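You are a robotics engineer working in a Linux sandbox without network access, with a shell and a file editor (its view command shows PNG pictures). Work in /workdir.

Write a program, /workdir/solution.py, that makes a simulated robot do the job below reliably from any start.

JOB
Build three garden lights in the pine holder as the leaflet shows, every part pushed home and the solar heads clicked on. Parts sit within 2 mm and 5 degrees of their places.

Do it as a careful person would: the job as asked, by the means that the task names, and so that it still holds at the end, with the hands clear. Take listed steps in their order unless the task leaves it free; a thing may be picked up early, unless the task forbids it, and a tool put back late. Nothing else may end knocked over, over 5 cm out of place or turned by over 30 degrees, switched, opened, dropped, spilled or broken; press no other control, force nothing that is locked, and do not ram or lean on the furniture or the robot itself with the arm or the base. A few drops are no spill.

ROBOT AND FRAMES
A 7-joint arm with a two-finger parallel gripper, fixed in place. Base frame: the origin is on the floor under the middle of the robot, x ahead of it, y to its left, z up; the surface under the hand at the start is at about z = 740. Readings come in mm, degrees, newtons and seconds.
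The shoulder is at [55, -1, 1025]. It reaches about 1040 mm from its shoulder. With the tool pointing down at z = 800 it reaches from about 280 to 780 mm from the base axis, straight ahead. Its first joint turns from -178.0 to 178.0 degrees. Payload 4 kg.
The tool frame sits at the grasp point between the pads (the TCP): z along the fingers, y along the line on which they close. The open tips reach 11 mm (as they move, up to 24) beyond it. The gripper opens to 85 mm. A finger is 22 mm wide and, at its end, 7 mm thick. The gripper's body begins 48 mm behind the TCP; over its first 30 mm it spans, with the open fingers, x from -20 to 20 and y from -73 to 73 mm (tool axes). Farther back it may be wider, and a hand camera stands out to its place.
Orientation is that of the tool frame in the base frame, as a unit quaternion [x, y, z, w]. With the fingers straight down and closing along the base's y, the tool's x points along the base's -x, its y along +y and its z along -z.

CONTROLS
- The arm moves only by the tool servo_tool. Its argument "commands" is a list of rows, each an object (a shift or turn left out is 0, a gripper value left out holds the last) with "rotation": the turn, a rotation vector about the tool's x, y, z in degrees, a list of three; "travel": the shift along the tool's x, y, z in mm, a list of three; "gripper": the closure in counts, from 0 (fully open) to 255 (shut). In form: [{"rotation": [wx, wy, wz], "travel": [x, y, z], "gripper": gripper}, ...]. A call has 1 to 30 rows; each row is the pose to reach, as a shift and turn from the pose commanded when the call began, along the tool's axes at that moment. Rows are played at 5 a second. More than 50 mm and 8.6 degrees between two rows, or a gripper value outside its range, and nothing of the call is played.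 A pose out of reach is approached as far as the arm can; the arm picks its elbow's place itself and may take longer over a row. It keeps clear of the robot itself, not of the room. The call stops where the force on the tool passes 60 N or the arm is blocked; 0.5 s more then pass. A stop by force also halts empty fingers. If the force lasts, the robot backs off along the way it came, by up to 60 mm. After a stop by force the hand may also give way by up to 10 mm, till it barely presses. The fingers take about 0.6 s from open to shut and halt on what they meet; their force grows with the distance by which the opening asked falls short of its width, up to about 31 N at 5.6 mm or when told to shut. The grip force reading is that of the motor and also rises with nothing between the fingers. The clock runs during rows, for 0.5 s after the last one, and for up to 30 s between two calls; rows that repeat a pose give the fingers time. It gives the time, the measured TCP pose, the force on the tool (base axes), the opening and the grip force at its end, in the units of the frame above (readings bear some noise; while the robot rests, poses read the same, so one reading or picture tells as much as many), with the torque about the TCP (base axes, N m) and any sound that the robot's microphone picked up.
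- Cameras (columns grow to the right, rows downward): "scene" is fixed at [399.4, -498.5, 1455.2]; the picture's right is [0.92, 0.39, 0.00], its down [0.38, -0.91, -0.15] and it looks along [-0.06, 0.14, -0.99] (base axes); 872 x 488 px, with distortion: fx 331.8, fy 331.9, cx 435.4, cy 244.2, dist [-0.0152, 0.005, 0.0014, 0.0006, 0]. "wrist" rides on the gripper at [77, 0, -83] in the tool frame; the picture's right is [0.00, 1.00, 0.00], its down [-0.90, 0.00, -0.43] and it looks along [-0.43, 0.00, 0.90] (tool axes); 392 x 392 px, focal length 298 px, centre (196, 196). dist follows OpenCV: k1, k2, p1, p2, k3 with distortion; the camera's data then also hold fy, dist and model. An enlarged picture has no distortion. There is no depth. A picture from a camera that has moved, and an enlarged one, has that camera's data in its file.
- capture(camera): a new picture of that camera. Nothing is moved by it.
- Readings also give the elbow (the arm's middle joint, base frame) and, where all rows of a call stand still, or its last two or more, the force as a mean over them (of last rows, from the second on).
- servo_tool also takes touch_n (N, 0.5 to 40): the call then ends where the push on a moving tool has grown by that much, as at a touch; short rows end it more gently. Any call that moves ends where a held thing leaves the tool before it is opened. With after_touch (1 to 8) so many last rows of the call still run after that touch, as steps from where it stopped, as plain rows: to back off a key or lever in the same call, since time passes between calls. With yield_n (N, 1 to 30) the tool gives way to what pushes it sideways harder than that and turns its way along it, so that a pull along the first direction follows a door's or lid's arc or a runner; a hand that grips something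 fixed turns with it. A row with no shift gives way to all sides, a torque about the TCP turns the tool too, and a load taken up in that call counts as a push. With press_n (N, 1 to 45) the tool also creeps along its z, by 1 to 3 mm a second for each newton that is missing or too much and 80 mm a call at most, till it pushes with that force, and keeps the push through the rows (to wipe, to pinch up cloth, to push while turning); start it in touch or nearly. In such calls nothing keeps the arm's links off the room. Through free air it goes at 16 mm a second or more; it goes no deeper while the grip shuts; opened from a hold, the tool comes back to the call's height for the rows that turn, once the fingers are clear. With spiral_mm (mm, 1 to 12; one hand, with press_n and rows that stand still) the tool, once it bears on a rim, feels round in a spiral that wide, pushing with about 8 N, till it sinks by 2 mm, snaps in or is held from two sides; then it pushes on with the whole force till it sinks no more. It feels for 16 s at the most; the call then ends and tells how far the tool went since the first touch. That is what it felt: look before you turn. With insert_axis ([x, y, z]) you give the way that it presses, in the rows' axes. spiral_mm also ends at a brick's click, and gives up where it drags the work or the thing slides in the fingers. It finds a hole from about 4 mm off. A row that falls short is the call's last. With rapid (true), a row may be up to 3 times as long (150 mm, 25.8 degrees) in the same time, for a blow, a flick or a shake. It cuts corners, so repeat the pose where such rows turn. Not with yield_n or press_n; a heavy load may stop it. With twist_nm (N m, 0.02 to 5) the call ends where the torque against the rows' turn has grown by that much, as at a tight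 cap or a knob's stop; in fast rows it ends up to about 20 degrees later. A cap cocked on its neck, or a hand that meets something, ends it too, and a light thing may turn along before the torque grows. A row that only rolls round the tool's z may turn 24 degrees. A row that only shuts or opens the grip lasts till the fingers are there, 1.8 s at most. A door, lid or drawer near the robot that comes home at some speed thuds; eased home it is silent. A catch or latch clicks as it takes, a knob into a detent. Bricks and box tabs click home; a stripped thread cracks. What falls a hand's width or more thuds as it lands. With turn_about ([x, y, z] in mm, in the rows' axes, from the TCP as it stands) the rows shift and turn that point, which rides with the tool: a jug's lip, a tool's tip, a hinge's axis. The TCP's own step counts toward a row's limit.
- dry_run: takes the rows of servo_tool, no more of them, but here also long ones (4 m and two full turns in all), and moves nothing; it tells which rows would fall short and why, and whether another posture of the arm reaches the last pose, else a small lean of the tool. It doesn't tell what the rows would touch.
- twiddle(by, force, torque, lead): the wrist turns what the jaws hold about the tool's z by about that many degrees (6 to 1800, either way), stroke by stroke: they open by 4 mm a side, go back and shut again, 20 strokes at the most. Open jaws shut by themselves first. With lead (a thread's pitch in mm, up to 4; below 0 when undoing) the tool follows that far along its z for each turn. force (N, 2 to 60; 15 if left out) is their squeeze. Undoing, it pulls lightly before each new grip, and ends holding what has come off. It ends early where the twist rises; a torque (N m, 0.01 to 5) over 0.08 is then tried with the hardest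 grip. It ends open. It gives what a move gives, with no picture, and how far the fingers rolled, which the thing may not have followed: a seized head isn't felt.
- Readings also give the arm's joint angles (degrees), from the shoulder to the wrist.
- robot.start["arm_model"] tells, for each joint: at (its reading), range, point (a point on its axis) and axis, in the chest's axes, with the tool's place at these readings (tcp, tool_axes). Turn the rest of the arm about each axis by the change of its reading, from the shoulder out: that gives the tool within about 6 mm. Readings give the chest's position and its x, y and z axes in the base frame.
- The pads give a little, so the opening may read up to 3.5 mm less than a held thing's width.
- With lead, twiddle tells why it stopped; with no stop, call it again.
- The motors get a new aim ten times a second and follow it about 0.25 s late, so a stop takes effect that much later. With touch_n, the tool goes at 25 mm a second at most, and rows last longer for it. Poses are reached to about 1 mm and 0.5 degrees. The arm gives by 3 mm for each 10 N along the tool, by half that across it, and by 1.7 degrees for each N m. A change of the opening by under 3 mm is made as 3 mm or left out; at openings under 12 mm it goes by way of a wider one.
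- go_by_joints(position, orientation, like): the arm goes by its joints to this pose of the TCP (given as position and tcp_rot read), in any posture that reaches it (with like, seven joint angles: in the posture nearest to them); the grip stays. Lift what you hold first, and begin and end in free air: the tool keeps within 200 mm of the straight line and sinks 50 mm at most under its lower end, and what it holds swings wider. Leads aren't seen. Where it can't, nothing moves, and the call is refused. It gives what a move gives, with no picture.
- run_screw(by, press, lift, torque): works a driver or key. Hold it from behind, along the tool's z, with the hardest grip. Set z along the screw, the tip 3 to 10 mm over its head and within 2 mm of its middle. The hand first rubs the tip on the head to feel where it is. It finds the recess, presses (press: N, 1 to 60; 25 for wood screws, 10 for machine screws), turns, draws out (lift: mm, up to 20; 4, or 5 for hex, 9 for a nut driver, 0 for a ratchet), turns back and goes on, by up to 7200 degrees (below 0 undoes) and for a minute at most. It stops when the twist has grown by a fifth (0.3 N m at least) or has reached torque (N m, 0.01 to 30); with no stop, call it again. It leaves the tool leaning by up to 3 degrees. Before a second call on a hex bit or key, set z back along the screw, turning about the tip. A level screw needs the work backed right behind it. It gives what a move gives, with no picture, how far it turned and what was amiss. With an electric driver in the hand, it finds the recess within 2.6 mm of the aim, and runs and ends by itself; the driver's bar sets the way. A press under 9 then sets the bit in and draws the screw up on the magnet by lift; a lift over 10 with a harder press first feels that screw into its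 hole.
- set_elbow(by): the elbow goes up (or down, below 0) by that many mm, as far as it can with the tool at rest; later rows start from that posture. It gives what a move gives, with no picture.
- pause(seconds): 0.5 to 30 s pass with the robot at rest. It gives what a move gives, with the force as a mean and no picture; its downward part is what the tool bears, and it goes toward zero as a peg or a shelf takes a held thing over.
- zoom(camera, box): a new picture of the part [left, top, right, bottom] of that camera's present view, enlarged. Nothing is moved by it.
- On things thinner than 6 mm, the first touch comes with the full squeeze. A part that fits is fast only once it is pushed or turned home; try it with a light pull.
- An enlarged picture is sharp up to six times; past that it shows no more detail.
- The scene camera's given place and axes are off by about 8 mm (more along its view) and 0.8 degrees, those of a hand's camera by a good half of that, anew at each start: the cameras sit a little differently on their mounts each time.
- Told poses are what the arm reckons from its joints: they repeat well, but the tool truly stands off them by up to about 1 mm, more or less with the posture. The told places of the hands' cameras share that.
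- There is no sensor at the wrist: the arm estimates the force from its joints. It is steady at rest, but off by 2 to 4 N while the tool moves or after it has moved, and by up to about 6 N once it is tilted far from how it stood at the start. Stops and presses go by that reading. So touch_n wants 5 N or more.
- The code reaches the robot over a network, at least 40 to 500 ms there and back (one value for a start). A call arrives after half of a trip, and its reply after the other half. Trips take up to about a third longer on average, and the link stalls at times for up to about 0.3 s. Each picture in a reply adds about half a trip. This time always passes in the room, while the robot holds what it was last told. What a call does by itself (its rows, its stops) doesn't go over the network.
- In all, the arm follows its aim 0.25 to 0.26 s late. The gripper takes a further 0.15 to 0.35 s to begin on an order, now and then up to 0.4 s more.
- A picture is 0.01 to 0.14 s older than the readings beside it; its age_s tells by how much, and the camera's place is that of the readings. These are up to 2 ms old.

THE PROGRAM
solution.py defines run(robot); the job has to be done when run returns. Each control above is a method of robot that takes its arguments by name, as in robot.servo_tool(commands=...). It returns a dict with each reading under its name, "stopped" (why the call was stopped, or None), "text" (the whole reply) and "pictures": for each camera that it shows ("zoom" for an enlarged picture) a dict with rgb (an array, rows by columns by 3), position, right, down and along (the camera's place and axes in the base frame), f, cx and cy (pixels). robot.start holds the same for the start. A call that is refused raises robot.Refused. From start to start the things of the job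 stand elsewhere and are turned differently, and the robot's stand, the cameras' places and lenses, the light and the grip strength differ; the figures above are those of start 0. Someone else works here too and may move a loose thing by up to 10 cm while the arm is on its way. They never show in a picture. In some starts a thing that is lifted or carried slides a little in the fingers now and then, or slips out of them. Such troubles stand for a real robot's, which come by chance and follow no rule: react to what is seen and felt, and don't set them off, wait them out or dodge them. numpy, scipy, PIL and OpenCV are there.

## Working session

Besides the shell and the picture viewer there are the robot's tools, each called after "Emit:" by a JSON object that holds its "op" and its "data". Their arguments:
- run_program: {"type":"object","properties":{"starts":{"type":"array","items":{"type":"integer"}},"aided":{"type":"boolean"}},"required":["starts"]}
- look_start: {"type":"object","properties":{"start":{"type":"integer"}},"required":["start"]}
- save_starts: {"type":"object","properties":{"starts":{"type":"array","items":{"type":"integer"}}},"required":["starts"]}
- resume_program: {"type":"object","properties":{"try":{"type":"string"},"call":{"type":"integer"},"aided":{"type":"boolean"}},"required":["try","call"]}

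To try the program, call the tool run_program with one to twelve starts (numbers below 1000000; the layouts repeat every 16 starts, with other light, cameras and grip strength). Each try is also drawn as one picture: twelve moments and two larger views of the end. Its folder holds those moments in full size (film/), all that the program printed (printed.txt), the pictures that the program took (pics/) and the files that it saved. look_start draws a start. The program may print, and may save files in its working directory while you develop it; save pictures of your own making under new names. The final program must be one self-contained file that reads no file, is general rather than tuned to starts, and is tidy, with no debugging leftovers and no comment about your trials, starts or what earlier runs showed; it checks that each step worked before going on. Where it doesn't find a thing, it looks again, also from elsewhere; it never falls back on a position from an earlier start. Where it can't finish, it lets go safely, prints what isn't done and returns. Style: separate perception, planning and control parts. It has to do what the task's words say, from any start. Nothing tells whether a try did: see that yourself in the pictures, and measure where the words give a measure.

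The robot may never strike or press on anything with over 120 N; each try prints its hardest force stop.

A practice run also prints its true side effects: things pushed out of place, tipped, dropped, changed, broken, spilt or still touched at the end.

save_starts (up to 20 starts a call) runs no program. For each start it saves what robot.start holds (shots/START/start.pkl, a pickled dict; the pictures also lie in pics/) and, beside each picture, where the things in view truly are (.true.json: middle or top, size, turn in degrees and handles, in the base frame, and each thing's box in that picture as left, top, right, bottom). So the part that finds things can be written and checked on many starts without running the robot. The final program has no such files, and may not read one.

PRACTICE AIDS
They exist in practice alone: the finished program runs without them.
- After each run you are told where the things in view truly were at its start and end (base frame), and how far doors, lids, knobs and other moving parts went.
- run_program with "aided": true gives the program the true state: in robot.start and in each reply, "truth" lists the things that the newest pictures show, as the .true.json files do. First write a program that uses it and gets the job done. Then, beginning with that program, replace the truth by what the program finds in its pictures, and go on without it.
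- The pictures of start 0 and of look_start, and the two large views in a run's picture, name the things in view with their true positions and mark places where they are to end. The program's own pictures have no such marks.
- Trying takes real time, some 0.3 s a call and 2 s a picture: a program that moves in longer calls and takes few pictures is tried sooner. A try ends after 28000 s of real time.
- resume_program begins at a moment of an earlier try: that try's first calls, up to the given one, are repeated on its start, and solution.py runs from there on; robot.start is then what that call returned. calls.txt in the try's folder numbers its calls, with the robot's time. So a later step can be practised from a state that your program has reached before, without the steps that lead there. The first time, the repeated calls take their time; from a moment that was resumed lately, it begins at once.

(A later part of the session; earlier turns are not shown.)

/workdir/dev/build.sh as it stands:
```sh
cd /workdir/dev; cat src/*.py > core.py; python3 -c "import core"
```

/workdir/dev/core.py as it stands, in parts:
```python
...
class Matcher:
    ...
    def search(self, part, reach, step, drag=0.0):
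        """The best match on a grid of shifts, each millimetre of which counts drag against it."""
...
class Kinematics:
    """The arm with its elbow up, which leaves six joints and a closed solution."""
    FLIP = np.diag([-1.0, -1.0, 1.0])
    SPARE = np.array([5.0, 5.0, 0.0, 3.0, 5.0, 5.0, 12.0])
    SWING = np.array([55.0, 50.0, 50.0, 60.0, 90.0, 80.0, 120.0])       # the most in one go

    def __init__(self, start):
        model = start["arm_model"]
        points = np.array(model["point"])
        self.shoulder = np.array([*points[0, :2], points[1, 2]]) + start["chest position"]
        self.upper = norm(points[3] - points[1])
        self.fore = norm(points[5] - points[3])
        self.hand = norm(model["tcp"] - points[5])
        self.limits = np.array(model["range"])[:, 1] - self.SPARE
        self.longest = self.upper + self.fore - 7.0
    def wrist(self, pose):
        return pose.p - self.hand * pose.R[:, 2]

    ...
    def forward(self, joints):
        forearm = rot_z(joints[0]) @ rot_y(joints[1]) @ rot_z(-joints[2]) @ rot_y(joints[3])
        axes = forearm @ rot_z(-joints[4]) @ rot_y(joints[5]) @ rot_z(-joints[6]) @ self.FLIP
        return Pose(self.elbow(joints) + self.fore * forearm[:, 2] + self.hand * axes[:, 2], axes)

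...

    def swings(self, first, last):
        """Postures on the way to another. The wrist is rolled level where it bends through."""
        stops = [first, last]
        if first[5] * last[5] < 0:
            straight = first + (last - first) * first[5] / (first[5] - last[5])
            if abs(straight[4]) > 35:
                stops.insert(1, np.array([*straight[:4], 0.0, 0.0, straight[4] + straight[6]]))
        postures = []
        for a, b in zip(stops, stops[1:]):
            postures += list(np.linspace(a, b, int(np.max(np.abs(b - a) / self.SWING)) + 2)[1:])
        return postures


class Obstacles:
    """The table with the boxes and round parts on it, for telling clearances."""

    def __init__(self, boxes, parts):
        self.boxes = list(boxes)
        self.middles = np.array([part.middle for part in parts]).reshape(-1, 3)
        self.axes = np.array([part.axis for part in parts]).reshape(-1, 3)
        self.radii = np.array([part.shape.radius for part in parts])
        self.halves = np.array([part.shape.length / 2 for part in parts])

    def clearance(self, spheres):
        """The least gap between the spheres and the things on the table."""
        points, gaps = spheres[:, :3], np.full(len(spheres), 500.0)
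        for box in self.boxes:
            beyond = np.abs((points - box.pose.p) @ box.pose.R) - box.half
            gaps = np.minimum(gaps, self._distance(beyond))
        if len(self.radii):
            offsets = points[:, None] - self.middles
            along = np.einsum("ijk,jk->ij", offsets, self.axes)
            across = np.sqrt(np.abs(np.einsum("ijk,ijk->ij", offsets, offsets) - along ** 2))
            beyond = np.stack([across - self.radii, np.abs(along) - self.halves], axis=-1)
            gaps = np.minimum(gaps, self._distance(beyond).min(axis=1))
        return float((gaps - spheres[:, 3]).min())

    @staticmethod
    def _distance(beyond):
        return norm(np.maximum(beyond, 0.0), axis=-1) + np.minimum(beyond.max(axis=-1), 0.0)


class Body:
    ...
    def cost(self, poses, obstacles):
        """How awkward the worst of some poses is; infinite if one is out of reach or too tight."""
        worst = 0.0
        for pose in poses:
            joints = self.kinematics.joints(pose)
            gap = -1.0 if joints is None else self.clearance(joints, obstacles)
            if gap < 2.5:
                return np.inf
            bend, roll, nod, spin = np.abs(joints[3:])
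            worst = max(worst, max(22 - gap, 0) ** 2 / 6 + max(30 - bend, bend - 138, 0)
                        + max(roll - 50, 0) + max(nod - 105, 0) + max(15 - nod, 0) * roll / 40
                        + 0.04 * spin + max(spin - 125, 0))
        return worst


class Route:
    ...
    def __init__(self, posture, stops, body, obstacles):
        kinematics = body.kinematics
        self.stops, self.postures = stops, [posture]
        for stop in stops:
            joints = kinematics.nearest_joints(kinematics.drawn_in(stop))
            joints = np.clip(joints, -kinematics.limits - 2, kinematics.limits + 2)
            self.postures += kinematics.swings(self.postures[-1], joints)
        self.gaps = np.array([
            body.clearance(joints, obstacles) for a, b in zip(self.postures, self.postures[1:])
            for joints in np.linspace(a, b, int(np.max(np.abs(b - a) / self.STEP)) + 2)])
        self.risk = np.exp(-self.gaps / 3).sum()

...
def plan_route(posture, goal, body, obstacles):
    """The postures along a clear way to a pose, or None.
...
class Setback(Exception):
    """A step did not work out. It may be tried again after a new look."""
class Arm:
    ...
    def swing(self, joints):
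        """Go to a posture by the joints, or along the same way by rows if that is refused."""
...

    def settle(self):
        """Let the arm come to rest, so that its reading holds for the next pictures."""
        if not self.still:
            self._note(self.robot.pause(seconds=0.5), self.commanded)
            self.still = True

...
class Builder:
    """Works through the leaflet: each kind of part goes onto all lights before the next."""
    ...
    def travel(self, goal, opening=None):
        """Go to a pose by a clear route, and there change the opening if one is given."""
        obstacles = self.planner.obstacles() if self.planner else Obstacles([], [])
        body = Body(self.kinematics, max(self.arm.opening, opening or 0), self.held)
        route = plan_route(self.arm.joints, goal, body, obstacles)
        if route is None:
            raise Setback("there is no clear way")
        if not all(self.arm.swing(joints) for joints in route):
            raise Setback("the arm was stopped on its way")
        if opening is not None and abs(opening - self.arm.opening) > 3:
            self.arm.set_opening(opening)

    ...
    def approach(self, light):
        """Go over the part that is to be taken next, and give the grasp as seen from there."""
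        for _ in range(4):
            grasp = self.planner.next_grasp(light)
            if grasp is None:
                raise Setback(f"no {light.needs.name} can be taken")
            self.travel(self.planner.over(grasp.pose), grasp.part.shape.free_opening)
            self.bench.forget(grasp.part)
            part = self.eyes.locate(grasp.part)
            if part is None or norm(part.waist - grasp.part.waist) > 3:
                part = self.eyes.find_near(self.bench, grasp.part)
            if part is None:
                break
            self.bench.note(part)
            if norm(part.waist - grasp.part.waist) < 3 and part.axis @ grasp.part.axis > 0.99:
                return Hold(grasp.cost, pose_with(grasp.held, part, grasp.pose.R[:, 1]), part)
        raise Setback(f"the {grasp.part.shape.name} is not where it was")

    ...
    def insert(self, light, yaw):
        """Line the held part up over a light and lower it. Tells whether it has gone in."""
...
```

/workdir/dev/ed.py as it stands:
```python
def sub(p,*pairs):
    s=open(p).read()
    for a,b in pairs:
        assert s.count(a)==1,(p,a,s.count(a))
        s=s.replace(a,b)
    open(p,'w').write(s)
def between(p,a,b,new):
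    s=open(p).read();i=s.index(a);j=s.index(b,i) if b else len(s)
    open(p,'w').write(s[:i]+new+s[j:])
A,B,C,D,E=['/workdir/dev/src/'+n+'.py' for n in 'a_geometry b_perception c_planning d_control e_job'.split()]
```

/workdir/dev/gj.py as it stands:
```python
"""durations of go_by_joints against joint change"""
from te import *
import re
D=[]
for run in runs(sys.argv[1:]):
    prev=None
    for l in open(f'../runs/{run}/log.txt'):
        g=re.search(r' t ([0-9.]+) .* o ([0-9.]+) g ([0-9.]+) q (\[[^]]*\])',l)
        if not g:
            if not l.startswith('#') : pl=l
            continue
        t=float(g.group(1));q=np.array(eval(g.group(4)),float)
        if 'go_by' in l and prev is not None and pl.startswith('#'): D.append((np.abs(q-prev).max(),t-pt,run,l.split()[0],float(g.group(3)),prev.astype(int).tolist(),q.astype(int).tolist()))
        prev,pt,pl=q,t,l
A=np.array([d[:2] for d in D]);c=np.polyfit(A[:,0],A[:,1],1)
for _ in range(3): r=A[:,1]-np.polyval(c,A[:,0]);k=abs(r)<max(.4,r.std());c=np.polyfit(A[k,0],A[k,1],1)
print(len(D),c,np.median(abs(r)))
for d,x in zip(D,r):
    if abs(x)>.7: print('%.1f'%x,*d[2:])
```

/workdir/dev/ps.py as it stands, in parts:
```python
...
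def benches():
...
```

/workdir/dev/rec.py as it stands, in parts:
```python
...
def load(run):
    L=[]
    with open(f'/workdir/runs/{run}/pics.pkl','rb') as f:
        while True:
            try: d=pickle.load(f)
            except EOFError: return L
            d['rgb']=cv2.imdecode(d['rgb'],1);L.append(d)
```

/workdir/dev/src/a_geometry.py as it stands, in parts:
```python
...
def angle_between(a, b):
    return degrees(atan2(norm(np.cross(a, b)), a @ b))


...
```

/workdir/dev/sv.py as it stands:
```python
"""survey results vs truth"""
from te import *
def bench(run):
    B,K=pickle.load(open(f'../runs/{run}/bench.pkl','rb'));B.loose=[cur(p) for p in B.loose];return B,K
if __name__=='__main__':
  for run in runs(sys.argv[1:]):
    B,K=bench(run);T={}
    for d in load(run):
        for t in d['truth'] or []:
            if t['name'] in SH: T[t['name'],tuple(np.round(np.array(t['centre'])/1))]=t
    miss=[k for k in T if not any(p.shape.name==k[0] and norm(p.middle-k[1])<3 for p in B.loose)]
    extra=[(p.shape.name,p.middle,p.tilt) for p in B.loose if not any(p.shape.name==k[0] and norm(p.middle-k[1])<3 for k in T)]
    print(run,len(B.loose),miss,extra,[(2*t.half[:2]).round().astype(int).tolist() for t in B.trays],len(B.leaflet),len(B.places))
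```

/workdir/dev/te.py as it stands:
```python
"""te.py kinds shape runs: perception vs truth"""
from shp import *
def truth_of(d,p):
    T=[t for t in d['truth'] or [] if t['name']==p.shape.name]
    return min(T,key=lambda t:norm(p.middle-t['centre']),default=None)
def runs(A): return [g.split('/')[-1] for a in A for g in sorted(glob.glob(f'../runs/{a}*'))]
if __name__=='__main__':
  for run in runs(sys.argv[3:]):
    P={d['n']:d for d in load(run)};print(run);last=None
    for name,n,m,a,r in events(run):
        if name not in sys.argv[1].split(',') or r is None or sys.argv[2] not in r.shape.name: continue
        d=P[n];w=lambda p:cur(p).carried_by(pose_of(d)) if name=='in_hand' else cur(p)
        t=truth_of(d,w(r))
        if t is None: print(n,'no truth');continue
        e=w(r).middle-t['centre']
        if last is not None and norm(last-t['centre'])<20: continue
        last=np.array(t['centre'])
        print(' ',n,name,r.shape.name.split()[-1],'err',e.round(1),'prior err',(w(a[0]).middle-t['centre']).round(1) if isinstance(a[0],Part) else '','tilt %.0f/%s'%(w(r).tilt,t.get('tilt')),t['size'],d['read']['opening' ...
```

```bash
cd /workdir/dev; cat > rf.py <<'E'
"""refusals and odd postures"""
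import re,glob,sys,numpy as np
for g in [x for a in sys.argv[1:] for x in sorted(glob.glob(f'../runs/{a}*/log.txt'))]:
    prev=None;pend=None;mx=np.zeros(7)
    for l in open(g):
        if 'REFUSED' in l:
            like=eval(re.search(r"'like': (\[[^]]*\])",l).group(1));pend=(l.split()[0],po,prev,[int(round(x)) for x in like],l.split('REFUSED')[1][:14]);continue
        m=re.search(r' t ([0-9.]+) .* o ([0-9.]+) g ([0-9.]+) q (\[[^]]*\])',l)
        if not m: continue
        q=eval(m.group(4));mx=np.maximum(mx,np.abs(q))
        if pend: print(g.split('/')[2],*[str(x).replace(' ','') for x in pend],'got',str(q).replace(' ',''));pend=None
        prev,po=q,float(m.group(2))
    if mx[2]>25 or mx[4]>85: print('   ',g.split('/')[2],'max',mx)
E
python rf.py 014 017 018 019; python gj.py 019 | cut -c1-150 | head -20
```

```text
014_start1 #685 58.0 [38,-1,11,117,150,-38,-128] [23,6,0,108,88,-5,-58] itfoundnow got [16,6,-8,108,90,-5,-60]
014_start1 #687 58.0 [16,6,-8,108,90,-5,-60] [19,12,0,100,25,27,13] itfoundnow got [68,20,67,102,152,-27,-121]
014_start1 #689 58.0 [68,20,67,102,152,-27,-121] [14,19,0,92,-37,60,83] itfoundnow got [44,22,42,93,129,-70,-86]
    014_start1 max [109.  70.  67. 145. 152.  96. 128.]
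014_start3 #83 22.7 [9,20,12,126,-81,-22,49] [-40,42,0,82,-60,39,-3] itfoundnow got [-70,57,-61,81,-149,-28,111]
014_start3 #85 22.7 [-70,57,-61,81,-149,-28,111] [-80,63,0,38,-37,105,-57] itfoundnow got [-94,75,-74,37,-157,-101,99]
    014_start3 max [ 97.  82.  74. 132. 157. 101. 121.]
014_start7 #155 22.8 [-16,12,-4,125,-99,-15,83] [-42,31,0,94,-74,35,9] itfoundnow got [-78,48,-64,93,-149,-16,106]
014_start7 #157 22.8 [-78,48,-64,93,-149,-16,106] [-71,50,0,62,-48,84,-66] itfoundnow got [-96,72,-82,61,-155,-74,73]
    014_start7 max [ 98.  82.  82. 138. 155. 101. 106.]
014_start8 #121 22.7 [7,14,4,132,-80,-20,54] [-33,39,0,85,-59,44,1] itfoundnow got [-65,57,-66,84,-151,-31,117]
014_start8 #123 22.7 [-65,57,-66,84,-151,-31,117] [-69,64,0,37,-38,109,-53] itfoundnow got [-84,77,-74,36,-158,-105,102]
    014_start8 max [ 99.  84.  76. 138. 158. 118. 117.]
017_start3 #84 22.7 [0,24,0,126,4,-2,-36] [0,16,0,123,84,27,-113] itfoundnow got [47,24,63,124,19,5,-52]
017_start3 #161 22.7 [-24,30,1,112,2,0,104] [-61,35,0,132,51,-57,-11] itfoundnow got [-101,54,-60,131,16,-32,43]
    017_start3 max [101.  72.  63. 133.  64. 108. 124.]
017_start34 #116 22.8 [13,17,-1,136,2,-2,-41] [15,8,0,132,76,30,-111] itfoundnow got [66,11,60,133,66,18,-100]
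017_start34 #158 22.8 [-4,12,1,134,63,14,-85] [-12,33,0,106,58,51,-23] itfoundnow got [-13,33,-1,106,58,52,-23]
    017_start34 max [104.  74.  60. 142.  90. 114. 131.]
017_start36 #15 85.3 [63,10,-3,80,1,60,0] [89,10,0,81,0,60,0] itfoundnow got [71,11,-23,80,6,60,-5]
017_start36 #29 85.3 [51,10,2,80,-1,60,1] [89,10,0,81,0,60,0] itfoundnow got [71,11,-23,80,7,60,-5]
017_start36 #82 22.7 [89,30,2,126,-55,-24,28] [88,22,1,121,1,0,-25] itfoundnow got [88,22,0,121,-48,0,24]
017_start36 #84 22.7 [88,22,0,121,-48,0,24] [88,13,0,116,57,24,-78] itfoundnow got [88,13,1,116,57,24,-78]
017_start37 #151 22.7 [51,23,-1,133,-12,-2,-33] [52,14,0,130,86,37,-127] itfoundnow got [86,16,41,130,83,24,-125]
    017_start37 max [ 86.  72.  41. 138.  83. 114. 125.]
017_start39 #149 22.7 [-12,18,1,128,-14,0,-3] [-12,12,0,125,77,14,-93] itfoundnow got [28,15,49,126,-2,3,-14]
017_start39 #187 22.7 [-40,27,0,137,11,-26,-5] [-40,10,0,129,85,-4,-81] itfoundnow got [-58,11,-20,128,26,0,-21]
    017_start39 max [ 98.  78.  49. 138.  80. 107.  89.]
    017_start45 max [105.  73.  15. 142. 125. 109. 162.]
017_start46 #143 22.8 [-34,27,0,110,7,1,72] [-72,23,0,132,74,-50,-29] itfoundnow got [-120,46,-72,130,24,-11,33]
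    017_start46 max [120.  70.  72. 142.  79.  96.  89.]
018_start48 #120 22.8 [-5,20,-2,129,5,-3,-28] [-3,12,0,126,79,19,-100] itfoundnow got [42,16,55,127,32,5,-55]
018_start48 #163 22.8 [10,24,1,125,-3,-2,-29] [9,16,0,122,83,27,-112] itfoundnow got [56,25,63,124,17,6,-50]
    018_start48 max [ 99.  73.  63. 135.  82. 114. 139.]
018_start49 #3 85.1 [61,12,-1,72,0,81,0] [96,10,0,81,0,60,0] itfoundnow got [76,11,-24,80,7,60,-5]
018_start49 #29 85.1 [51,10,2,81,-1,60,1] [96,10,0,81,0,60,0] itfoundnow got [79,11,-21,80,6,60,-5]
018_start49 #81 22.8 [107,40,0,92,42,46,81] [107,30,0,81,32,62,96] itfoundnow got [98,31,-14,80,40,66,91]
018_start49 #101 39.5 [75,27,0,119,-6,-2,54] [100,27,0,97,29,48,98] itfoundnow got [96,27,-6,97,32,50,96]
018_start49 #121 22.8 [98,33,-3,102,39,40,87] [100,24,0,94,27,53,102] itfoundnow got [94,25,-9,94,32,54,98]
018_start54 #2 85.1 None [99,12,0,72,0,81,0] itfoundnow got [78,14,-28,71,8,81,-6]
018_start54 #4 85.3 [78,14,-28,71,8,81,-6] [90,10,0,81,0,60,0] itfoundnow got [71,11,-25,80,8,60,-6]
018_start54 #30 85.3 [56,10,2,80,0,60,1] [90,10,0,81,0,60,0] itfoundnow got [77,11,-17,80,5,60,-4]
018_start54 #126 22.7 [88,21,0,122,-8,0,-3] [88,16,0,120,71,10,-81] itfoundnow got [95,16,9,120,64,7,-75]
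018_start54 #147 40.5 [95,28,0,108,1,0,-5] [99,23,0,118,-89,-16,71] itfoundnow got [93,23,-7,118,-88,-19,70]
018_start54 #167 22.7 [99,32,0,122,-51,-21,31] [99,25,0,119,9,-2,-28] itfoundnow got [94,26,-7,119,-44,-3,26]
018_start54 #169 22.7 [94,26,-7,119,-44,-3,26] [99,19,0,116,69,17,-87] itfoundnow got [66,25,-44,114,-96,-35,84]
018_start54 #171 22.7 [66,25,-44,114,-96,-35,84] [90,41,0,74,55,64,-13] itfoundnow got [119,52,62,76,1,48,21]
    018_start54 max [119.  71.  62. 130.  96. 115.  85.]
018_start56 #120 22.6 [3,18,-1,132,8,-3,-34] [3,10,0,129,80,21,-104] itfoundnow got [55,15,63,130,43,6,-68]
    018_start56 max [ 98.  72.  63. 139.  79. 114. 104.]
018_start57 #80 22.8 [-37,31,0,104,-3,0,90] [-78,28,0,127,62,-49,-25] itfoundnow got [-121,48,-65,125,16,-18,37]
    018_start57 max [121.  73.  65. 139.  58. 115. 129.]
018_start58 #82 22.8 [41,21,0,127,-1,-1,-27] [40,13,0,124,73,23,-99] itfoundnow got [86,18,58,125,24,8,-53]
018_start58 #123 22.8 [54,20,0,123,-88,-36,52] [37,30,0,102,0,0,-46] itfoundnow got [36,30,-1,102,-53,-1,7]
    018_start58 max [ 86.  69.  58. 136.  88. 114. 124.]
018_start59 #82 22.8 [15,27,0,107,2,0,75] [-20,17,0,134,75,-41,-36] itfoundnow got [-71,38,-72,132,11,-9,36]
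018_start59 #138 22.8 [-20,18,-4,129,19,0,18] [-16,11,0,125,-78,32,111] itfoundnow got [-70,28,-72,124,-4,8,44]
018_start59 #170 22.8 [-3,20,-1,114,3,0,36] [-18,13,0,130,86,-35,-50] itfoundnow got [-71,33,-73,128,34,-1,9]
    018_start59 max [ 72.  71.  73. 138.  80. 114. 132.]
018_start60 #82 22.8 [54,23,0,133,-1,-2,-41] [55,14,0,129,88,35,-127] itfoundnow got [91,16,44,130,86,22,-125]
018_start60 #120 22.8 [15,27,0,112,2,0,100] [-33,27,0,137,70,-60,-16] itfoundnow got [-79,52,-72,136,28,-19,38]
    018_start60 max [ 91.  74.  72. 139.  86. 112. 125.]
019_start62 #181 22.9 [-59,11,-1,130,75,-21,-55] [-52,17,0,118,0,0,18] itfoundnow got [-52,17,-1,118,54,0,-37]
019_start64 #116 22.8 [-4,20,-1,129,11,-3,-33] [-3,12,0,125,78,19,-99] itfoundnow got [38,15,51,126,44,6,-66]
019_start64 #157 22.8 [8,24,-1,125,2,-2,-33] [9,17,0,122,83,27,-112] itfoundnow got [56,25,63,123,16,5,-50]
    019_start64 max [ 96.  73.  63. 134.  82. 114. 112.]
019_start65 #2 85.2 None [87,12,0,72,0,81,0] itfoundnow got [79,12,-11,72,3,81,-2]
019_start65 #4 85.1 [79,12,-11,72,3,81,-2] [90,10,0,81,0,60,0] itfoundnow got [75,11,-19,80,5,60,-4]
019_start65 #30 85.1 [50,10,1,81,0,60,0] [90,10,0,81,0,60,0] itfoundnow got [74,11,-20,80,6,60,-4]
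019_start65 #85 22.4 [107,40,1,92,41,45,81] [107,30,0,81,33,63,96] itfoundnow got [97,31,-16,80,41,67,90]
019_start65 #105 40.3 [74,26,0,118,-5,0,54] [100,27,0,97,29,48,98] itfoundnow got [95,27,-7,97,33,50,96]
019_start65 #125 22.7 [99,33,-2,102,38,39,88] [100,24,0,94,27,53,102] itfoundnow got [95,25,-8,94,32,55,98]
019_start66 #119 22.8 [14,19,0,137,6,-2,-45] [14,13,0,135,88,29,-126] itfoundnow got [70,24,73,136,38,2,-76]
019_start66 #158 22.8 [-4,18,2,137,-79,-12,55] [-4,15,1,135,-8,1,-15] itfoundnow got [-2,15,4,136,-64,1,41]
019_start66 #161 22.8 [-4,12,2,134,-119,-13,97] [-14,36,0,97,54,57,-22] itfoundnow got [-36,42,-36,96,-109,-76,148]
019_start66 #163 22.8 [-36,42,-36,96,-109,-76,148] [-22,61,0,61,44,101,43] itfoundnow got [-3,65,45,64,3,84,71]
    019_start66 max [ 98.  76.  73. 142. 119. 112. 148.]
019_start67 #80 22.8 [-2,23,-1,126,-1,-2,-30] [-1,16,0,123,83,26,-112] itfoundnow got [47,24,63,124,19,5,-52]
019_start67 #154 22.8 [-28,29,-1,108,-2,0,95] [-60,28,0,130,55,-52,-19] itfoundnow got [-103,48,-64,129,16,-25,37]
    019_start67 max [103.  72.  64. 132.  63. 109. 124.]
019_start68 #3 85.2 [58,12,4,72,-1,81,1] [95,10,0,81,0,60,0] itfoundnow got [66,13,-37,80,12,61,-9]
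019_start68 #57 85.2 [71,10,-3,80,1,60,0] [95,10,0,81,0,60,0] itfoundnow got [66,13,-38,79,13,61,-9]
019_start68 #81 22.8 [89,30,2,126,-55,-24,28] [88,23,1,123,9,-1,-34] itfoundnow got [85,24,-3,123,-46,-2,22]
019_start68 #83 22.8 [85,24,-3,123,-46,-2,22] [88,16,0,119,73,21,-96] itfoundnow got [85,17,-4,119,74,22,-97]
    019_start68 max [ 99.  74.  38. 138.  74. 115. 131.]
019_start69 #153 22.8 [52,23,-1,132,-14,-2,-32] [52,14,0,129,86,37,-127] itfoundnow got [88,17,44,130,82,24,-124]
    019_start69 max [ 88.  65.  44. 138.  82. 110. 124.]
019_start70 #15 85.2 [64,10,-4,81,1,59,0] [91,10,0,81,0,60,0] itfoundnow got [80,10,-13,80,4,60,-3]
019_start70 #29 85.2 [56,10,4,80,-1,60,1] [91,10,0,81,0,60,0] itfoundnow got [78,11,-16,80,5,60,-4]
019_start70 #121 22.8 [88,20,0,122,-14,0,4] [88,16,0,120,73,9,-83] itfoundnow got [98,16,12,120,63,6,-74]
019_start70 #142 39.3 [96,28,0,108,0,0,-5] [99,22,0,118,-89,-16,70] itfoundnow got [93,23,-8,118,-88,-19,70]
019_start70 #162 22.8 [98,32,-2,122,-51,-22,30] [98,24,-1,117,1,-1,-19] itfoundnow got [74,28,-33,116,-85,-15,72]
019_start70 #164 22.8 [74,28,-33,116,-85,-15,72] [99,15,0,113,52,20,-69] itfoundnow got [68,20,-39,112,-110,-31,97]
019_start70 #166 22.8 [68,20,-39,112,-110,-31,97] [69,39,0,70,5,67,-67] itfoundnow got [89,42,39,71,-22,70,-48]
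    019_start70 max [ 98.  71.  39. 131. 110. 115.  97.]
019_start71 #150 22.9 [-12,18,1,128,-11,0,-5] [-12,12,0,126,82,14,-97] itfoundnow got [29,15,50,127,0,3,-17]
    019_start71 max [ 97.  78.  50. 138.  69. 106.  86.]
019_start72 #120 22.9 [3,18,-1,133,4,-4,-31] [4,9,0,129,80,22,-105] itfoundnow got [58,16,67,131,36,6,-62]
    019_start72 max [ 98.  72.  67. 139.  78. 112. 103.]
650 [0.05 0.8 ] 0.10165745612723764
1.9 019_start61 #18 0.0 [-2, 10, 0, 81, 0, 60, 0] [-32, 21, 2, 77, -1, 67, -42]
1.4 019_start61 #80 39.6 [3, 16, 1, 104, 18, 49, 121] [-48, 26, 0, 117, 40, -7, 51]
2.1 019_start61 #81 40.0 [-48, 26, 0, 117, 40, -7, 51] [-97, 35, -1, 130, 56, -63, -13]
0.8 019_start61 #530 0.1 [-94, 63, 2, 27, -3, 83, 6] [-94, 64, 2, 33, -3, 77, 6]
1.3 019_start62 #18 0.1 [5, 10, 0, 80, 0, 60, 0] [-47, 31, 2, 76, -1, 73, -84]
1.6 019_start62 #261 35.8 [-22, 23, 0, 119, 4, 0, 69] [-52, 23, -1, 139, 45, -50, -14]
0.8 019_start62 #347 35.4 [-43, 32, 1, 78, 0, 70, -1] [-43, 32, 1, 79, 0, 70, 0]
1.4 019_start63 #18 0.2 [-50, 10, 2, 80, 0, 60, 0] [-21, 32, 1, 75, 0, 73, -85]
0.7 019_start63 #142 31.8 [31, 39, 0, 74, 1, 40, -3] [8, 57, 0, 58, 43, 104, 47]
1.7 019_start63 #177 31.9 [35, 13, -2, 114, 4, 44, -21] [34, 55, 1, 96, 69, 90, 27]
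0.8 019_start63 #585 0.1 [-16, 52, -2, 36, 2, 99, 0] [-16, 57, -2, 53, 2, 77, -1]
2.0 019_start64 #18 0.1 [-4, 10, 0, 80, 0, 60, 0] [-58, 38, 2, 63, -1, 79, -85]
1.8 019_start65 #20 0.0 [-7, 10, 2, 81, 0, 60, 0] [40, 31, 0, 76, 0, 73, -85]
1.3 019_start65 #88 39.3 [77, 22, -2, 108, -8, 12, 60] [49, 14, 0, 134, -55, -37, 29]
1.1 019_start65 #127 38.5 [95, 25, -8, 94, 32, 55, 98] [87, 26, 0, 115, -16, -2, 56]
1.2 019_start65 #128 38.7 [87, 26, 0, 115, -16, -2, 56] [75, 27, 1, 135, -68, -58, 18]
0.8 019_start65 #163 38.5 [92, 20, -1, 107, 26, 44, 106] [88, 28, -1, 122, -16, -11, 57]
1.0 019_start65 #611 0.0 [24, 11, -3, 130, -66, 19, 92] [26, 19, -2, 134, -24, -2, 52]
0.8 019_start65 #635 38.3 [44, 6, -1, 104, -33, 47, 52] [42, 12, -2, 107, -34, 36, 60]
```

```bash
cd /workdir/dev; cat > rf2.py <<'E'
from te import *
import re
from sv import bench
K0=Kinematics.__new__(Kinematics);K0.__dict__=bench('016_start28')[1].__dict__
M=[]
for g in [x for a in sys.argv[1:] for x in sorted(glob.glob(f'../runs/{a}*/log.txt'))]:
    prev=None;hold=False
    for l in open(g):
        if 'REFUSED' in l:
            if prev is not None: M.append((g.split('/')[2],l.split()[0],hold,prev,np.array(eval(re.search(r"'like': (\[[^]]*\])",l).group(1))),False))
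            continue
        m=re.search(r' t ([0-9.]+) .* o ([0-9.]+) g ([0-9.]+) q (\[[^]]*\])',l)
        if not m: continue
        q=np.array(eval(m.group(4)),float)
        if 'go_by' in l and prev is not None and 'left the' not in l: M.append((g.split('/')[2],l.split()[0],hold,prev,q,True))
        prev,hold=q,float(m.group(3))>10 and float(m.group(2))>8
def feats(a,b):
    P=[K0.forward(q) for q in np.linspace(a,b,21)];U=[p.R[2] for p in P]
    e=angle_between(U[0],U[-1])
    d0=max(angle_between(u,U[0]) for u in U);d1=max(angle_between(u,U[-1]) for u in U)
    dm=max(min(angle_between(u,U[0]),angle_between(u,U[-1])) for u in U)
    ds=max(angle_between(u,U[0])+angle_between(u,U[-1])-e for u in U)
    sink=min(P[0].p[2],P[-1].p[2])-min(p.p[2] for p in P)
    return e,d0-e,d1-e,dm,ds,sink
if __name__=='__main__':
  R=[(ok,*feats(a,b),np.abs(b-a).max(),r,n) for r,n,h,a,b,ok in M if h and max(a[0],b[0])<85 and abs(a[2])<25]
  print('ok end d0 d1 dmin dsum sink dq')
  for x in sorted(R,key=lambda x:-x[6]):
    if not x[0] or x[6]>12 or x[2]>3.5: print(x[0],np.round(x[1:8],1),*x[8:])
E
python rf2.py 014 017 018 019 | cut -c1-100
```

```text
ok end d0 d1 dmin dsum sink dq
True [84.3  0.   0.  44.2  4.8 63.  64. ] 019_start63 #142
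False [ 55.5   0.    9.1  29.6  18.3  55.7 173.1] 019_start66 #161
True [90.1  0.   0.  46.7  7.7 47.2 65. ] 019_start63 #177
True [89.8  0.   0.  46.5  7.6 45.3 64. ] 017_start47 #150
True [ 90.9   0.    0.   51.   16.1  28.6 102. ] 018_start60 #157
True [  0.8  12.2  11.4  12.2  24.4  26.6 105. ] 014_start7 #368
True [60.9  0.   0.  29.5  0.8 22.4 57. ] 019_start62 #125
True [65.2  0.   0.  31.7  0.6 21.4 60. ] 019_start71 #153
True [67.7  0.   0.  34.   2.  20.1 58. ] 019_start69 #156
True [61.5  0.   0.  30.6  0.  19.8 46. ] 014_start7 #80
True [67.6  0.   0.  34.1  2.2 19.7 57. ] 017_start37 #154
True [59.1  0.   0.  32.4  6.7 18.1 61. ] 019_start70 #444
True [54.8  0.   0.  27.   0.  17.9 61. ] 017_start46 #142
True [63.6  0.   0.  30.7  0.6 17.4 60. ] 017_start39 #152
True [65.5  0.   0.  32.1  1.4 16.4 58. ] 018_start56 #123
True [65.1  0.   0.  32.   1.5 14.8 58. ] 019_start72 #123
True [65.3  0.   0.  32.2  1.7 14.  61. ] 017_start3 #87
True [63.3  0.   0.  31.   1.  13.1 50. ] 017_start46 #80
True [63.   0.   0.  31.3  1.4 12.1 58. ] 017_start34 #119
True [ 0.9  6.6  6.   6.9 13.5  9.5 88. ] 019_start72 #737
False [62.6  0.   0.  31.   1.6  7.5 61. ] 014_start3 #83
False [25.   0.   1.3 15.5  8.6  2.9 96.9] 018_start59 #138
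True [  0.6   7.6   8.    8.3  16.2   2.6 103. ] 017_start45 #347
True [  0.7   7.3   7.    7.7  15.    2.2 104. ] 019_start61 #329
False [26.7  0.   0.3 15.5  6.5  2.  82.1] 019_start66 #119
False [34.2  0.   1.4 21.  10.4  1.8 99.5] 019_start69 #153
False [62.2  0.   0.  31.6  2.1  1.6 64.1] 014_start8 #121
False [54.3  0.   0.  28.3  2.9  1.  62.2] 017_start34 #158
False [34.   0.   1.4 20.9  9.9  0.7 98.4] 017_start37 #151
False [23.3  0.   0.3 13.5  5.9  0.3 81.2] 019_start64 #157
False [22.9  0.   0.7 13.8  6.5  0.2 85.6] 018_start48 #163
False [22.8  0.   0.5 13.5  6.   0.1 84.2] 019_start67 #80
False [32.6  0.   0.7 18.9  8.   0.1 89.2] 018_start60 #82
False [37.8  0.   0.  19.1  1.3  0.  70.2] 014_start1 #685
False [27.9  0.   0.  14.2  2.2  0.  72.5] 014_start1 #687
False [63.9  0.   0.  32.1  3.4  0.  73.6] 014_start7 #155
False [23.9  0.   0.3 13.5  5.5  0.  80.2] 017_start3 #84
False [ 81.2   0.    0.   43.8   7.2   0.  115.4] 017_start3 #161
False [26.   0.   0.1 14.6  5.1  0.  73.5] 017_start34 #116
False [12.5  0.   0.4  6.7  1.9  0.  91.3] 017_start39 #149
False [ 0.4  5.5  5.7  5.9 11.6  0.  75.5] 017_start39 #187
False [ 61.9   0.    0.   32.5   5.4   0.  100.7] 017_start46 #143
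True [ 0.8  5.6  5.2  6.  11.7  0.  66. ] 018_start48 #78
False [17.3  0.   0.1  9.7  3.2  0.  73.6] 018_start48 #120
True [ 1.1  6.5  6.6  7.6 14.3  0.  78. ] 018_start56 #80
False [18.6  0.   0.1 10.4  3.7  0.  71.7] 018_start56 #120
False [ 69.8   0.    0.   37.    5.4   0.  115.3] 018_start57 #80
False [18.9  0.   0.2 10.7  3.8  0.  74.3] 018_start58 #82
False [35.3  0.   0.  19.4  5.6  0.  97.9] 018_start58 #123
True [ 0.6  6.4  6.2  6.8 13.2  0.  76. ] 018_start58 #614
False [ 58.1   0.    0.   30.5   4.9   0.  110.7] 018_start59 #82
False [29.   0.   0.  16.6  5.7  0.  86. ] 018_start59 #170
False [ 79.6   0.    0.   41.    7.1   0.  115.5] 018_start60 #120
False [13.7  0.   0.   8.3  3.6  0.  75. ] 019_start62 #181
True [ 0.4  5.   5.4  5.4 10.8  0.  64. ] 019_start64 #76
False [16.7  0.   0.1  9.1  2.8  0.  67.3] 019_start64 #116
False [10.5  0.   0.   6.   1.8  0.  71.5] 019_start66 #158
False [ 74.3   0.    0.   39.5   5.5   0.  114.1] 019_start67 #154
True [ 0.2  4.6  4.6  4.8  9.4  0.  54. ] 019_start71 #110
False [12.7  0.   0.5  6.9  2.3  0.  92.7] 019_start71 #150
True [ 1.6  5.8  5.4  6.9 12.7  0.  75. ] 019_start72 #80
False [19.4  0.   0.3 11.2  4.3  0.  76.2] 019_start72 #120
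```

```bash
cd /workdir/dev; python - <<'E'
import sys;sys.argv=['x','014','017','018','019']
from rf2 import *
H=[(r,n,a,b,ok) for r,n,h,a,b,ok in M if h and max(a[0],b[0])<85]
A=np.array([np.abs(b-a) for r,n,a,b,ok in H if ok]);print(len(A),A.max(0))
A=np.array([np.abs(b-a) for r,n,h,a,b,ok in M if ok and not h]);print('empty',len(A),A.max(0))
for r,n,a,b,ok in sorted(H,key=lambda x:-abs(x[3][4]-x[2][4])):
    if ok and abs(b[4]-a[4])>56 or not ok and abs(b[4]-a[4])<70: print(int(ok),r[4:],n,a.astype(int),(b-a).round().astype(int),int(norm(b-a)))
E
```

```text
1178 [100.  42.  73.  60.  78.  80. 108.]
empty 1734 [ 59.  49.  79.  60. 151. 175. 119.]
1 start56 #80 [-14  22  -2 134 -51 -12  37] [  1 -15   2 -10  78  30 -75] 113
1 start58 #614 [-13  28  -1 135  22 -18 -11] [ -2 -15  -1  -7 -76  26  75] 111
1 start65 #631 [ 25  27  -3 137  52 -22 -22] [  4 -23   0  -7 -76  35  89] 124
1 start72 #80 [-13  22   0 134 -48 -11  34] [  2 -15   2 -10  75  29 -74] 110
1 start49 #593 [ 26  27  -2 137  52 -22 -22] [  3 -23  -2  -7 -73  35  85] 119
1 start34 #156 [ -2  18   4 137 -78 -12  55] [ -3  -3  -3  -2  71  13 -71] 101
1 start34 #157 [ -5  15   1 135  -7   1 -16] [  1  -3   0  -1  70  13 -69] 99
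1 start66 #118 [ 16  26   1 140 -62 -33  20] [ -2  -7  -1  -3  68  31 -65] 99
0 start60 #120 [ 15  27   0 112   2   0 100] [ -48    0    0   25   68  -60 -116] 156
0 start64 #116 [ -4  20  -1 129  11  -3 -33] [  1  -8   1  -4  67  22 -66] 97
1 start37 #451 [-20  20  -3 125  23   1  -9] [  2  -6   2  -2 -67  12  66] 95
0 start46 #143 [-34  27   0 110   7   1  72] [ -38   -4    0   22   67  -51 -101] 138
1 start48 #78 [-16  24   2 132 -33 -14  21] [ -1 -15  -1  -8  66  28 -64] 97
1 start66 #249 [-93  28  -1 113   6   0  -4] [  1   0   0  -1 -66   2  66] 93
0 start57 #80 [-37  31   0 104  -3   0  90] [ -41   -3    0   23   65  -49 -115] 148
1 start63 #177 [ 35  13  -2 114   4  44 -21] [ -1  42   3 -18  65  46  48] 103
0 start1 #687 [ 16   6  -8 108  90  -5 -60] [  3   6   8  -8 -65  32  73] 103
1 start47 #150 [ 35  13  -2 114   5  45 -21] [ -1  42   3 -17  64  45  48] 102
1 start64 #76 [-16  24   2 132 -33 -13  21] [  3 -15   3  -8  64  27 -62] 94
0 start1 #685 [  38   -1   11  117  150  -38 -128] [-15   7 -11  -9 -62  33  70] 101
1 start34 #115 [ 15  26   0 140 -60 -34  18] [ -2  -9  -1  -4  62  32 -59] 91
1 start3 #87 [-41  39  -2  79  24  68 -88] [-39  22   0 -44 -61  40  28] 100
1 start3 #83 [  1  31   2 130 -56 -32  22] [ -1  -7  -2  -4  60  30 -58] 89
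1 start39 #152 [-45  35   2  84  14  55 -79] [-35  24  -2 -41 -60  42  12] 94
1 start64 #156 [ 10  32   2 128 -58 -31  24] [ -2  -8  -3  -3  60  29 -57] 88
1 start71 #153 [-45  35   3  84  16  55 -81] [-35  24  -5 -41 -60  41  13] 94
1 start60 #81 [ 57  32   2 136 -60 -40  14] [ -3  -9  -2  -3  59  38 -55] 89
1 start34 #119 [-34  31  -1  92  20  67 -81] [-48  23   2 -39 -58  36  30] 99
1 start56 #123 [-33  36   0  82  21  66 -80] [-37  26  -2 -47 -58  46  23] 101
1 start69 #156 [ 21  36   2  84  26  74 -89] [-33  23  -3 -45 -58  36  36] 98
1 start72 #123 [-33  36   0  82  21  67 -81] [-37  26  -2 -48 -58  45  24] 101
0 start67 #154 [-28  29  -1 108  -2   0  95] [ -32   -1    1   22   57  -52 -114] 143
1 start37 #154 [ 21  36   2  84  26  73 -89] [-33  23  -4 -45 -57  37  37] 98
1 start62 #87 [-48  20   0 118  -1   0  40] [-20  -6  -1  12  57 -19 -80] 102
0 start3 #161 [-24  30   1 112   2   0 104] [ -37    5   -1   20   49  -57 -115] 144
0 start7 #155 [-16  12  -4 125 -99 -15  83] [-26  19   4 -31  25  50 -74] 102
0 start3 #83 [  9  20  12 126 -81 -22  49] [-49  22 -12 -44  21  61 -52] 108
0 start8 #121 [  7  14   4 132 -80 -20  54] [-40  25  -4 -47  21  64 -53] 108
0 start34 #158 [ -4  12   1 134  63  14 -85] [ -8  21  -1 -28  -5  37  62] 80
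```

```bash
cd /workdir; cat > solution.py <<'E'
import sys; sys.path.insert(0,'/workdir/dev')
import pickle,numpy as np
from core import *
def run(robot):
    K=Kinematics.__new__(Kinematics);K.__dict__=pickle.load(open('/workdir/runs/016_start28/bench.pkl','rb'))[1].__dict__
    st={'r':robot.start}
    def go(q):
        p=K.forward(q)
        try: st['r']=robot.go_by_joints(position=p.p.tolist(),like=q.tolist(),orientation=Rotation.from_matrix(p.R).as_quat().tolist())
        except robot.Refused: return None
        return np.abs(np.array(st['r']['joint angles'])-q).max()
    def bis(q,d=0):
        e=go(q)
        if e is not None: return '%d'%round(e)
        if d==3: return 'X'
        m=(np.array(st['r']['joint angles'])+q)/2
        return '('+bis(m,d+1)+' '+bis(q,d+1)+')'
    up=np.array([0,-2,0,-28,0,0,0.])
    print(st['r']['joint angles'],st['r']['opening'])
    for a,b in [([-4,18,0,137,-79,-12,55],[-4,15,0,135,-8,1,-15]),([-4,18,0,137,-79,-12,55],[-4,12,0,134,61,13,-83]),
      ([0,24,0,126,4,-2,-36],[0,16,0,123,84,27,-113]),([1,31,0,130,-56,-32,22],[0,16,0,123,84,27,-113]),
      ([9,20,0,126,-81,-22,49],[-40,42,0,82,-60,39,-3]),([15,27,0,112,2,0,100],[-33,27,0,137,70,-60,-16]),([-4,12,0,134,63,14,-85],[-12,33,0,106,58,51,-23]),
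      ([0,24,0,126,-80,0,80],[0,24,0,126,80,0,-80]),([0,24,0,126,88,-25,0],[0,24,0,126,88,25,0])]:
        a,b=np.array(a)+up,np.array(b)+up
        x=bis(a);t=st['r']['time_s'];print(a[4:],b[4:],'to start',x,'move',bis(b),round(st['r']['time_s']-t,1),st['r']['opening'])
E
```

```text
(no output)
```

Emit:
{"op": "resume_program", "data": {"try": "019_start66", "call": 155}}

```text
start 66: the program ran to its end; ended at 381 s after 48 calls; force stops 0; side effects: pl spike is still touched; picture: runs/020_start66/film.png
truly, at the start (base frame, mm): ground spike middle [515.0, -60.0, 773.0], turned -122.0 degrees; steel stem middle [635.0, -134.0, 802.0], turned -122.0 degrees; reflector base middle [169.0, -534.0, 777.0], turned 80.0 degrees; ribbed lens middle [191.0, -318.0, 762.0], turned 32.0 degrees; ground spike middle [479.0, -119.0, 773.0], turned -122.0 degrees; steel stem middle [598.0, -193.0, 802.0], turned -122.0 degrees; reflector base middle [409.0, -657.0, 777.0], turned -66.0 degrees; ribbed lens middle [99.0, -414.0, 762.0], turned 20.0 degrees; ground spike middle [442.0, -179.0, 773.0], turned -122.0 degrees; steel stem middle [561.0, -253.0, 802.0], turned -122.0 degrees; reflector base middle [238.0, -716.0, 777.0], turned 109.0 degrees; ribbed lens middle [-82.0, -606.0, 762.0], turned 149.0 degrees; solar head middle [264.0, -370.0, 750.0], turned -145.0 degrees; solar head middle [34.0, -504.0, 750.0], turned 159.0 degrees; solar head middle [-90.0, -718.0, 750.0], turned -26.0 degrees
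truly, at the end (base frame, mm): ground spike middle [322.0, -463.0, 794.0], turned -82.0 degrees; steel stem middle [635.0, -134.0, 802.0], turned -122.0 degrees; reflector base middle [169.0, -534.0, 777.0], turned 80.0 degrees; ribbed lens middle [191.0, -318.0, 762.0], turned 32.0 degrees; ground spike middle [759.0, -131.0, 1097.0], turned -3.0 degrees; steel stem middle [598.0, -193.0, 802.0], turned -122.0 degrees; reflector base middle [409.0, -657.0, 777.0], turned -66.0 degrees; ribbed lens middle [99.0, -414.0, 762.0], turned 20.0 degrees; ground spike middle [245.0, -541.0, 794.0], turned -75.0 degrees; steel stem middle [561.0, -253.0, 802.0], turned -122.0 degrees; reflector base middle [238.0, -716.0, 777.0], turned 109.0 degrees; ribbed lens middle [-82.0, -606.0, 762.0], turned 149.0 degrees; solar head middle [264.0, -370.0, 750.0], turned -145.0 degrees; solar head middle [34.0, -504.0, 750.0], turned 159.0 degrees; solar head middle [-90.0, -718.0, 750.0], turned -26.0 degrees; leaflet middle [698.0, -411.0, 873.0], turned -130.0 degrees
[-3.6, 18.4, 1.6, 136.9, -79.0, -13.2, 54.9] 22.8
[-79. -12.  55.] [ -8.   1. -15.] to start 2 move (2 32) 5.1 22.8
[-79. -12.  55.] [ 61.  13. -83.] to start 3 move ((4 25) 2) 11.3 22.8
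[  4.  -2. -36.] [  84.   27. -113.] to start 12 move (5 1) 5.4 22.8
[-56. -32.  22.] [  84.   27. -113.] to start ((3 12) 3) move (24 (1 1)) 11.3 22.8
[-81. -22.  49.] [-60.  39.  -3.] to start ((2 1) (0 1)) move (2 1) 4.7 22.8
[  2.   0. 100.] [ 70. -60. -16.] to start (2 4) move 2 8.4 22.8
[ 63.  14. -85.] [ 58.  51. -23.] to start 2 move 2 4.0 22.8
[-80.   0.  80.] [ 80.   0. -80.] to start 6 move 154 8.4 22.8
[ 88. -25.   0.] [88. 25.  0.] to start (0 1) move (4 2) 4.2 22.8
```

```bash
cd /workdir/dev; python - <<'E'
from ed import *
between(C,'    def swings(self','class Obstacles','''    def swings(self, first, last):
        """Postures on the way to another, in swings that can also be followed by rows.

        The pose does not fix the roll of a straight wrist. So the wrist bends through only
        while it is rolled level, and rolls in short swings while it is nearly straight.
        """
        stops = [first, last]
        if first[5] * last[5] < 0:
            for nod in self.BENT * np.sign([last[5], first[5]]):
                share = np.clip((nod - first[5]) / (last[5] - first[5]), 0, 1)
                *arm, roll, _, spin = first + share * (last - first)
                stops.insert(1, np.clip([*arm, 0.0, nod, roll + spin], -self.limits, self.limits))
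        postures = []
        for a, b in zip(stops, stops[1:]):
            count = max(np.max(np.abs(b - a) / self.SWING),
                        abs(b[4] - a[4]) / (2 * max(min(abs(a[5]), abs(b[5])), self.BENT)))
            postures += list(np.linspace(a, b, int(count) + 2)[1:])
        return postures


''')
sub(C,("       # the most in one go\n","       # the most in one go\n    BENT = 15.0             # a wrist bent by less than this is nearly straight\n"),
('''            joints = np.clip(joints, -kinematics.limits - 2, kinematics.limits + 2)
''','''            joints = np.clip(joints, -kinematics.limits - 2, kinematics.limits + 2)
            if stop is not stops[-1]:
                joints[5] = np.copysign(max(abs(joints[5]), kinematics.BENT), joints[5])
'''),
("max(15 - nod, 0) * roll / 40","max(15 - nod, 0) * (1 + roll / 40)"))
between(E,'''        route = plan_route(self.arm.joints''','''        if opening is not None and''','''        for _ in range(4):
            route = plan_route(self.arm.joints, goal, body, obstacles)
            if route is None:
                raise Setback("there is no clear way")
            if self.arm.take(route):
                break
        else:
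            raise Setback("the wrist does not turn as planned")
''')
sub(D,('''    def settle(self):''','''    def take(self, route):
        """Swing through some postures. Gives up, and tells so, where the wrist goes astray."""
        for joints in route:
            if not self.swing(joints):
                raise Setback("the arm was stopped on its way")
            if joints is not route[-1] and abs(self.joints[4] - joints[4]) > 35:
                return False
        return True

    def settle(self):'''))
E
./build.sh; cat ps.py | head -30; cat ps2.py ps2.sh
```

```text
"""offline: worst-case graspability of each part"""
from sv import *
import time,dbg
def benches():
    for run in runs(['015','016']):
        B,K=bench(run);n=int(run.split('start')[1])-16
        if n==1:
            L=load(run);T={}
            for d in L:
                for t in d['truth'] or []:
                    if t['name'] in SH: T[t['name'],tuple(np.round(np.array(t['centre'])))]=t
            B.loose=[p for p in B.loose if any(p.shape.name==k[0] and norm(p.middle-k[1])<3 for k in T)]
            for k in T:
                if not any(p.shape.name==k[0] and norm(p.middle-k[1])<3 for p in B.loose):
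                    s=SH[k[0]];B.loose.append(Part(s,np.array(k[1])-UP*s.length/2,UP))
            ev=pickle.load(open(f'../runs/{run}/events.pkl','rb'));m=ev[2]
            from t1 import fix,pose_of
            S=[View(dict(fix(d),fingers=finger_lumps(pose_of(d),85.3)),m) for d in L if d['cam']=='wrist'][:5]
            B.map_out(S,K.shoulder)
        yield n,B,K
def fill(B,levels):
    for l,k in zip(B.lights,levels):
        l.parts=[]
        for _ in range(k): l.parts.append(l.seat())
if __name__=='__main__':
  for n,B,K in benches():
    if len(sys.argv)>1 and str(n) not in sys.argv[1:]: continue
    P=Planner(K,B);out=[]
    for i,shape in enumerate(STEPS):
        for p in [p for p in B.loose if p.shape is shape]:
"""offline: the whole sequence"""
from ps import *
for n,B,K in benches():
    if len(sys.argv)>1 and str(n) not in sys.argv[1:]: continue
    P=Planner(K,B);out=[];t0=time.time();q=K.nearest_joints(Pose(np.array([*B.holder.pose.p[:2],1170]),tool_axes(bearing(B.holder.pose.p-K.shoulder),30)));mg=99
    def go(goal,op,held=None):
        global q,mg
        body=Body(K,op,held);ob=P.obstacles();t=time.time();r=plan_route(q,goal,body,ob)
        if time.time()-t>1.2: out.append(f'(t{time.time()-t:.0f})')
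        if r is None:
            out.append('NOROUTE');st=K.forward(q);print(dbg.fmt(st),dbg.fmt(goal),held is not None,[round(body.clearance(K.nearest_joints(st.moved(h*UP)),ob)) for h in range(-80,240,20)],round(body.clearance(K.nearest_joints(goal),ob)));return
        r=[q]+r;mg=min(mg,min(body.clearance(j,ob) for a,b in zip(r,r[1:]) for j in np.linspace(a,b,8)));q=r[-1]
    for _ in range(22):
        light=P.next_light()
        if light.needs is None: break
        g=P.next_grasp(light)
        if g is None: out.append('NONE');break
        s=g.part.shape;go(P.over(g.pose),s.free_opening);B.forget(g.part)
        se=P.seating(g.held,light) if s is light.needs else None
        if se is None or se.cost==np.inf:
            h=P.lay_over(g.held,light);out.append(f'[lay {s.name[-4:]} g{g.cost:.0f} {dbg.fmt(h)}]');go(P.over(h.pose),s.width,g.held);B.note(h.part)
        else:
            out.append(f'{g.cost:.0f}/{se.cost:.0f}');go(pose_for(g.held,light.seat().moved((s.overlap+21)*UP),yaw_of(se.pose)),s.width,g.held);light.parts.append(light.seat());q=K.nearest_joints(se.pose.moved(80*UP))
    print(n,*out,f'gap{mg:.0f} {time.time()-t0:.0f}s',flush=True)
export OMP_NUM_THREADS=1 OPENBLAS_NUM_THREADS=1; python3 ps2.py 0 1 2 3 4 5 6 7 > /tmp/p1.txt 2>&1 & python3 ps2.py 8 9 10 11 12 13 14 15 > /tmp/p2.txt 2>&1; wait; cat /tmp/p1.txt /tmp/p2.txt
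```

```bash
cd /workdir/dev; python - <<'E'
from ps import *
pickle.dump([(n,B,K) for n,B,K in benches()],open('benches.pkl','wb'))
E
python - <<'E'
from ed import *
between('ps.py','def benches():','def fill','''def benches():
    for n,B,K in pickle.load(open('benches.pkl','rb')):
        B.loose=[cur(p) for p in B.loose];yield n,B,K
''')
E
./ps2.sh | cut -c1-260; cat > wrap_n.py <<'E'
import sys; sys.path.insert(0,'/workdir/dev')
import dbg,core
def run(robot):
    u=core.Builder.undone
    core.Builder.undone=lambda s:[x for x in u(s) if 'spike' in x]
    dbg.go(robot)
E
cp wrap_n.py ../solution.py
```

```text
0 93/64 94/61 95/60 1/0 1/0 0/0 0/0 12/2 60/2 28/4 0/0 3/0 5/0 1/1 3/0 gap15 19s
1 96/67 100/75 97/72 0/0 0/0 3/0 0/0 3/0 16/5 6/0 0/0 0/0 (t1) 26/6 (t14) 0/0 1/0 gap12 30s
2 98/61 102/72 116/81 1/0 1/0 0/0 9/0 5/1 7/2 0/0 0/0 0/0 7/0 0/0 3/0 gap18 13s
3 94/58 94/68 94/68 1/0 3/0 6/1 1/0 1/0 15/3 9/1 0/0 0/0 3/1 3/0 14/4 gap20 13s
4 88/55 89/63 89/63 3/0 3/0 6/1 4/0 0/0 8/1 29/6 (t5) 0/0 7/1 47/4 1/0 1/0 gap7 19s
5 88/62 89/64 89/51 0/0 0/0 3/0 14/2 0/0 17/5 42/6 (t3) 15/3 0/0 1/1 1/0 3/0 gap4 17s
6 91/62 92/59 93/59 4/1 3/0 4/0 33/7 (t3) 1/0 0/0 0/0 0/0 15/4 1/0 1/1 7/1 gap14 15s
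7 [lay base g19 <hold c27 <[653.8 -61.4 769.8] yaw75 lean-45> <base m[652.  -68.  763.2] t59.5 y75>>] 91/59 91/58 91/58 4/1 1/0 0/0 15/3 18/6 53/30 0/0 3/0 6/1 3/0 3/0 7/1 gap20 13s
8 93/65 94/60 93/65 1/0 1/0 0/0 0/0 15/4 [lay base g12 <hold c28 <[ 146.4 -518.   769.9] yaw-75 lean48> <base m[ 148.  -524.   763.9] t90.0 y-75>>] 28/18 0/0 0/0 20/5 1/1 3/0 6/1 gap19 14s
9 94/66 94/68 95/70 3/0 4/0 6/1 0/0 0/0 7/1 6/0 0/0 4/0 14/4 0/0 1/1 gap15 13s
10 92/59 95/55 94/67 1/0 2/0 3/0 0/0 0/0 0/0 7/0 0/0 6/1 22/6 2/0 3/0 gap17 18s
11 95/62 96/68 94/67 3/0 6/1 10/2 10/2 0/0 3/0 0/0 0/0 0/0 9/2 0/0 1/1 gap20 15s
12 94/56 103/77 95/71 1/0 0/0 3/0 8/1 3/0 0/0 0/0 1/0 3/0 1/0 1/0 2/0 gap19 13s
13 94/71 104/82 110/82 0/0 0/0 0/0 34/3 0/0 11/3 0/0 0/0 3/0 1/0 1/0 3/0 gap19 10s
14 93/62 99/71 98/70 0/0 0/0 3/0 29/7 3/0 49/1 0/0 0/0 1/0 1/0 1/0 3/0 gap19 12s
15 117/73 114/77 118/99 1/0 1/0 0/0 16/0 0/0 11/3 16/4 0/0 0/0 4/0 7/1 7/1 gap11 13s
```

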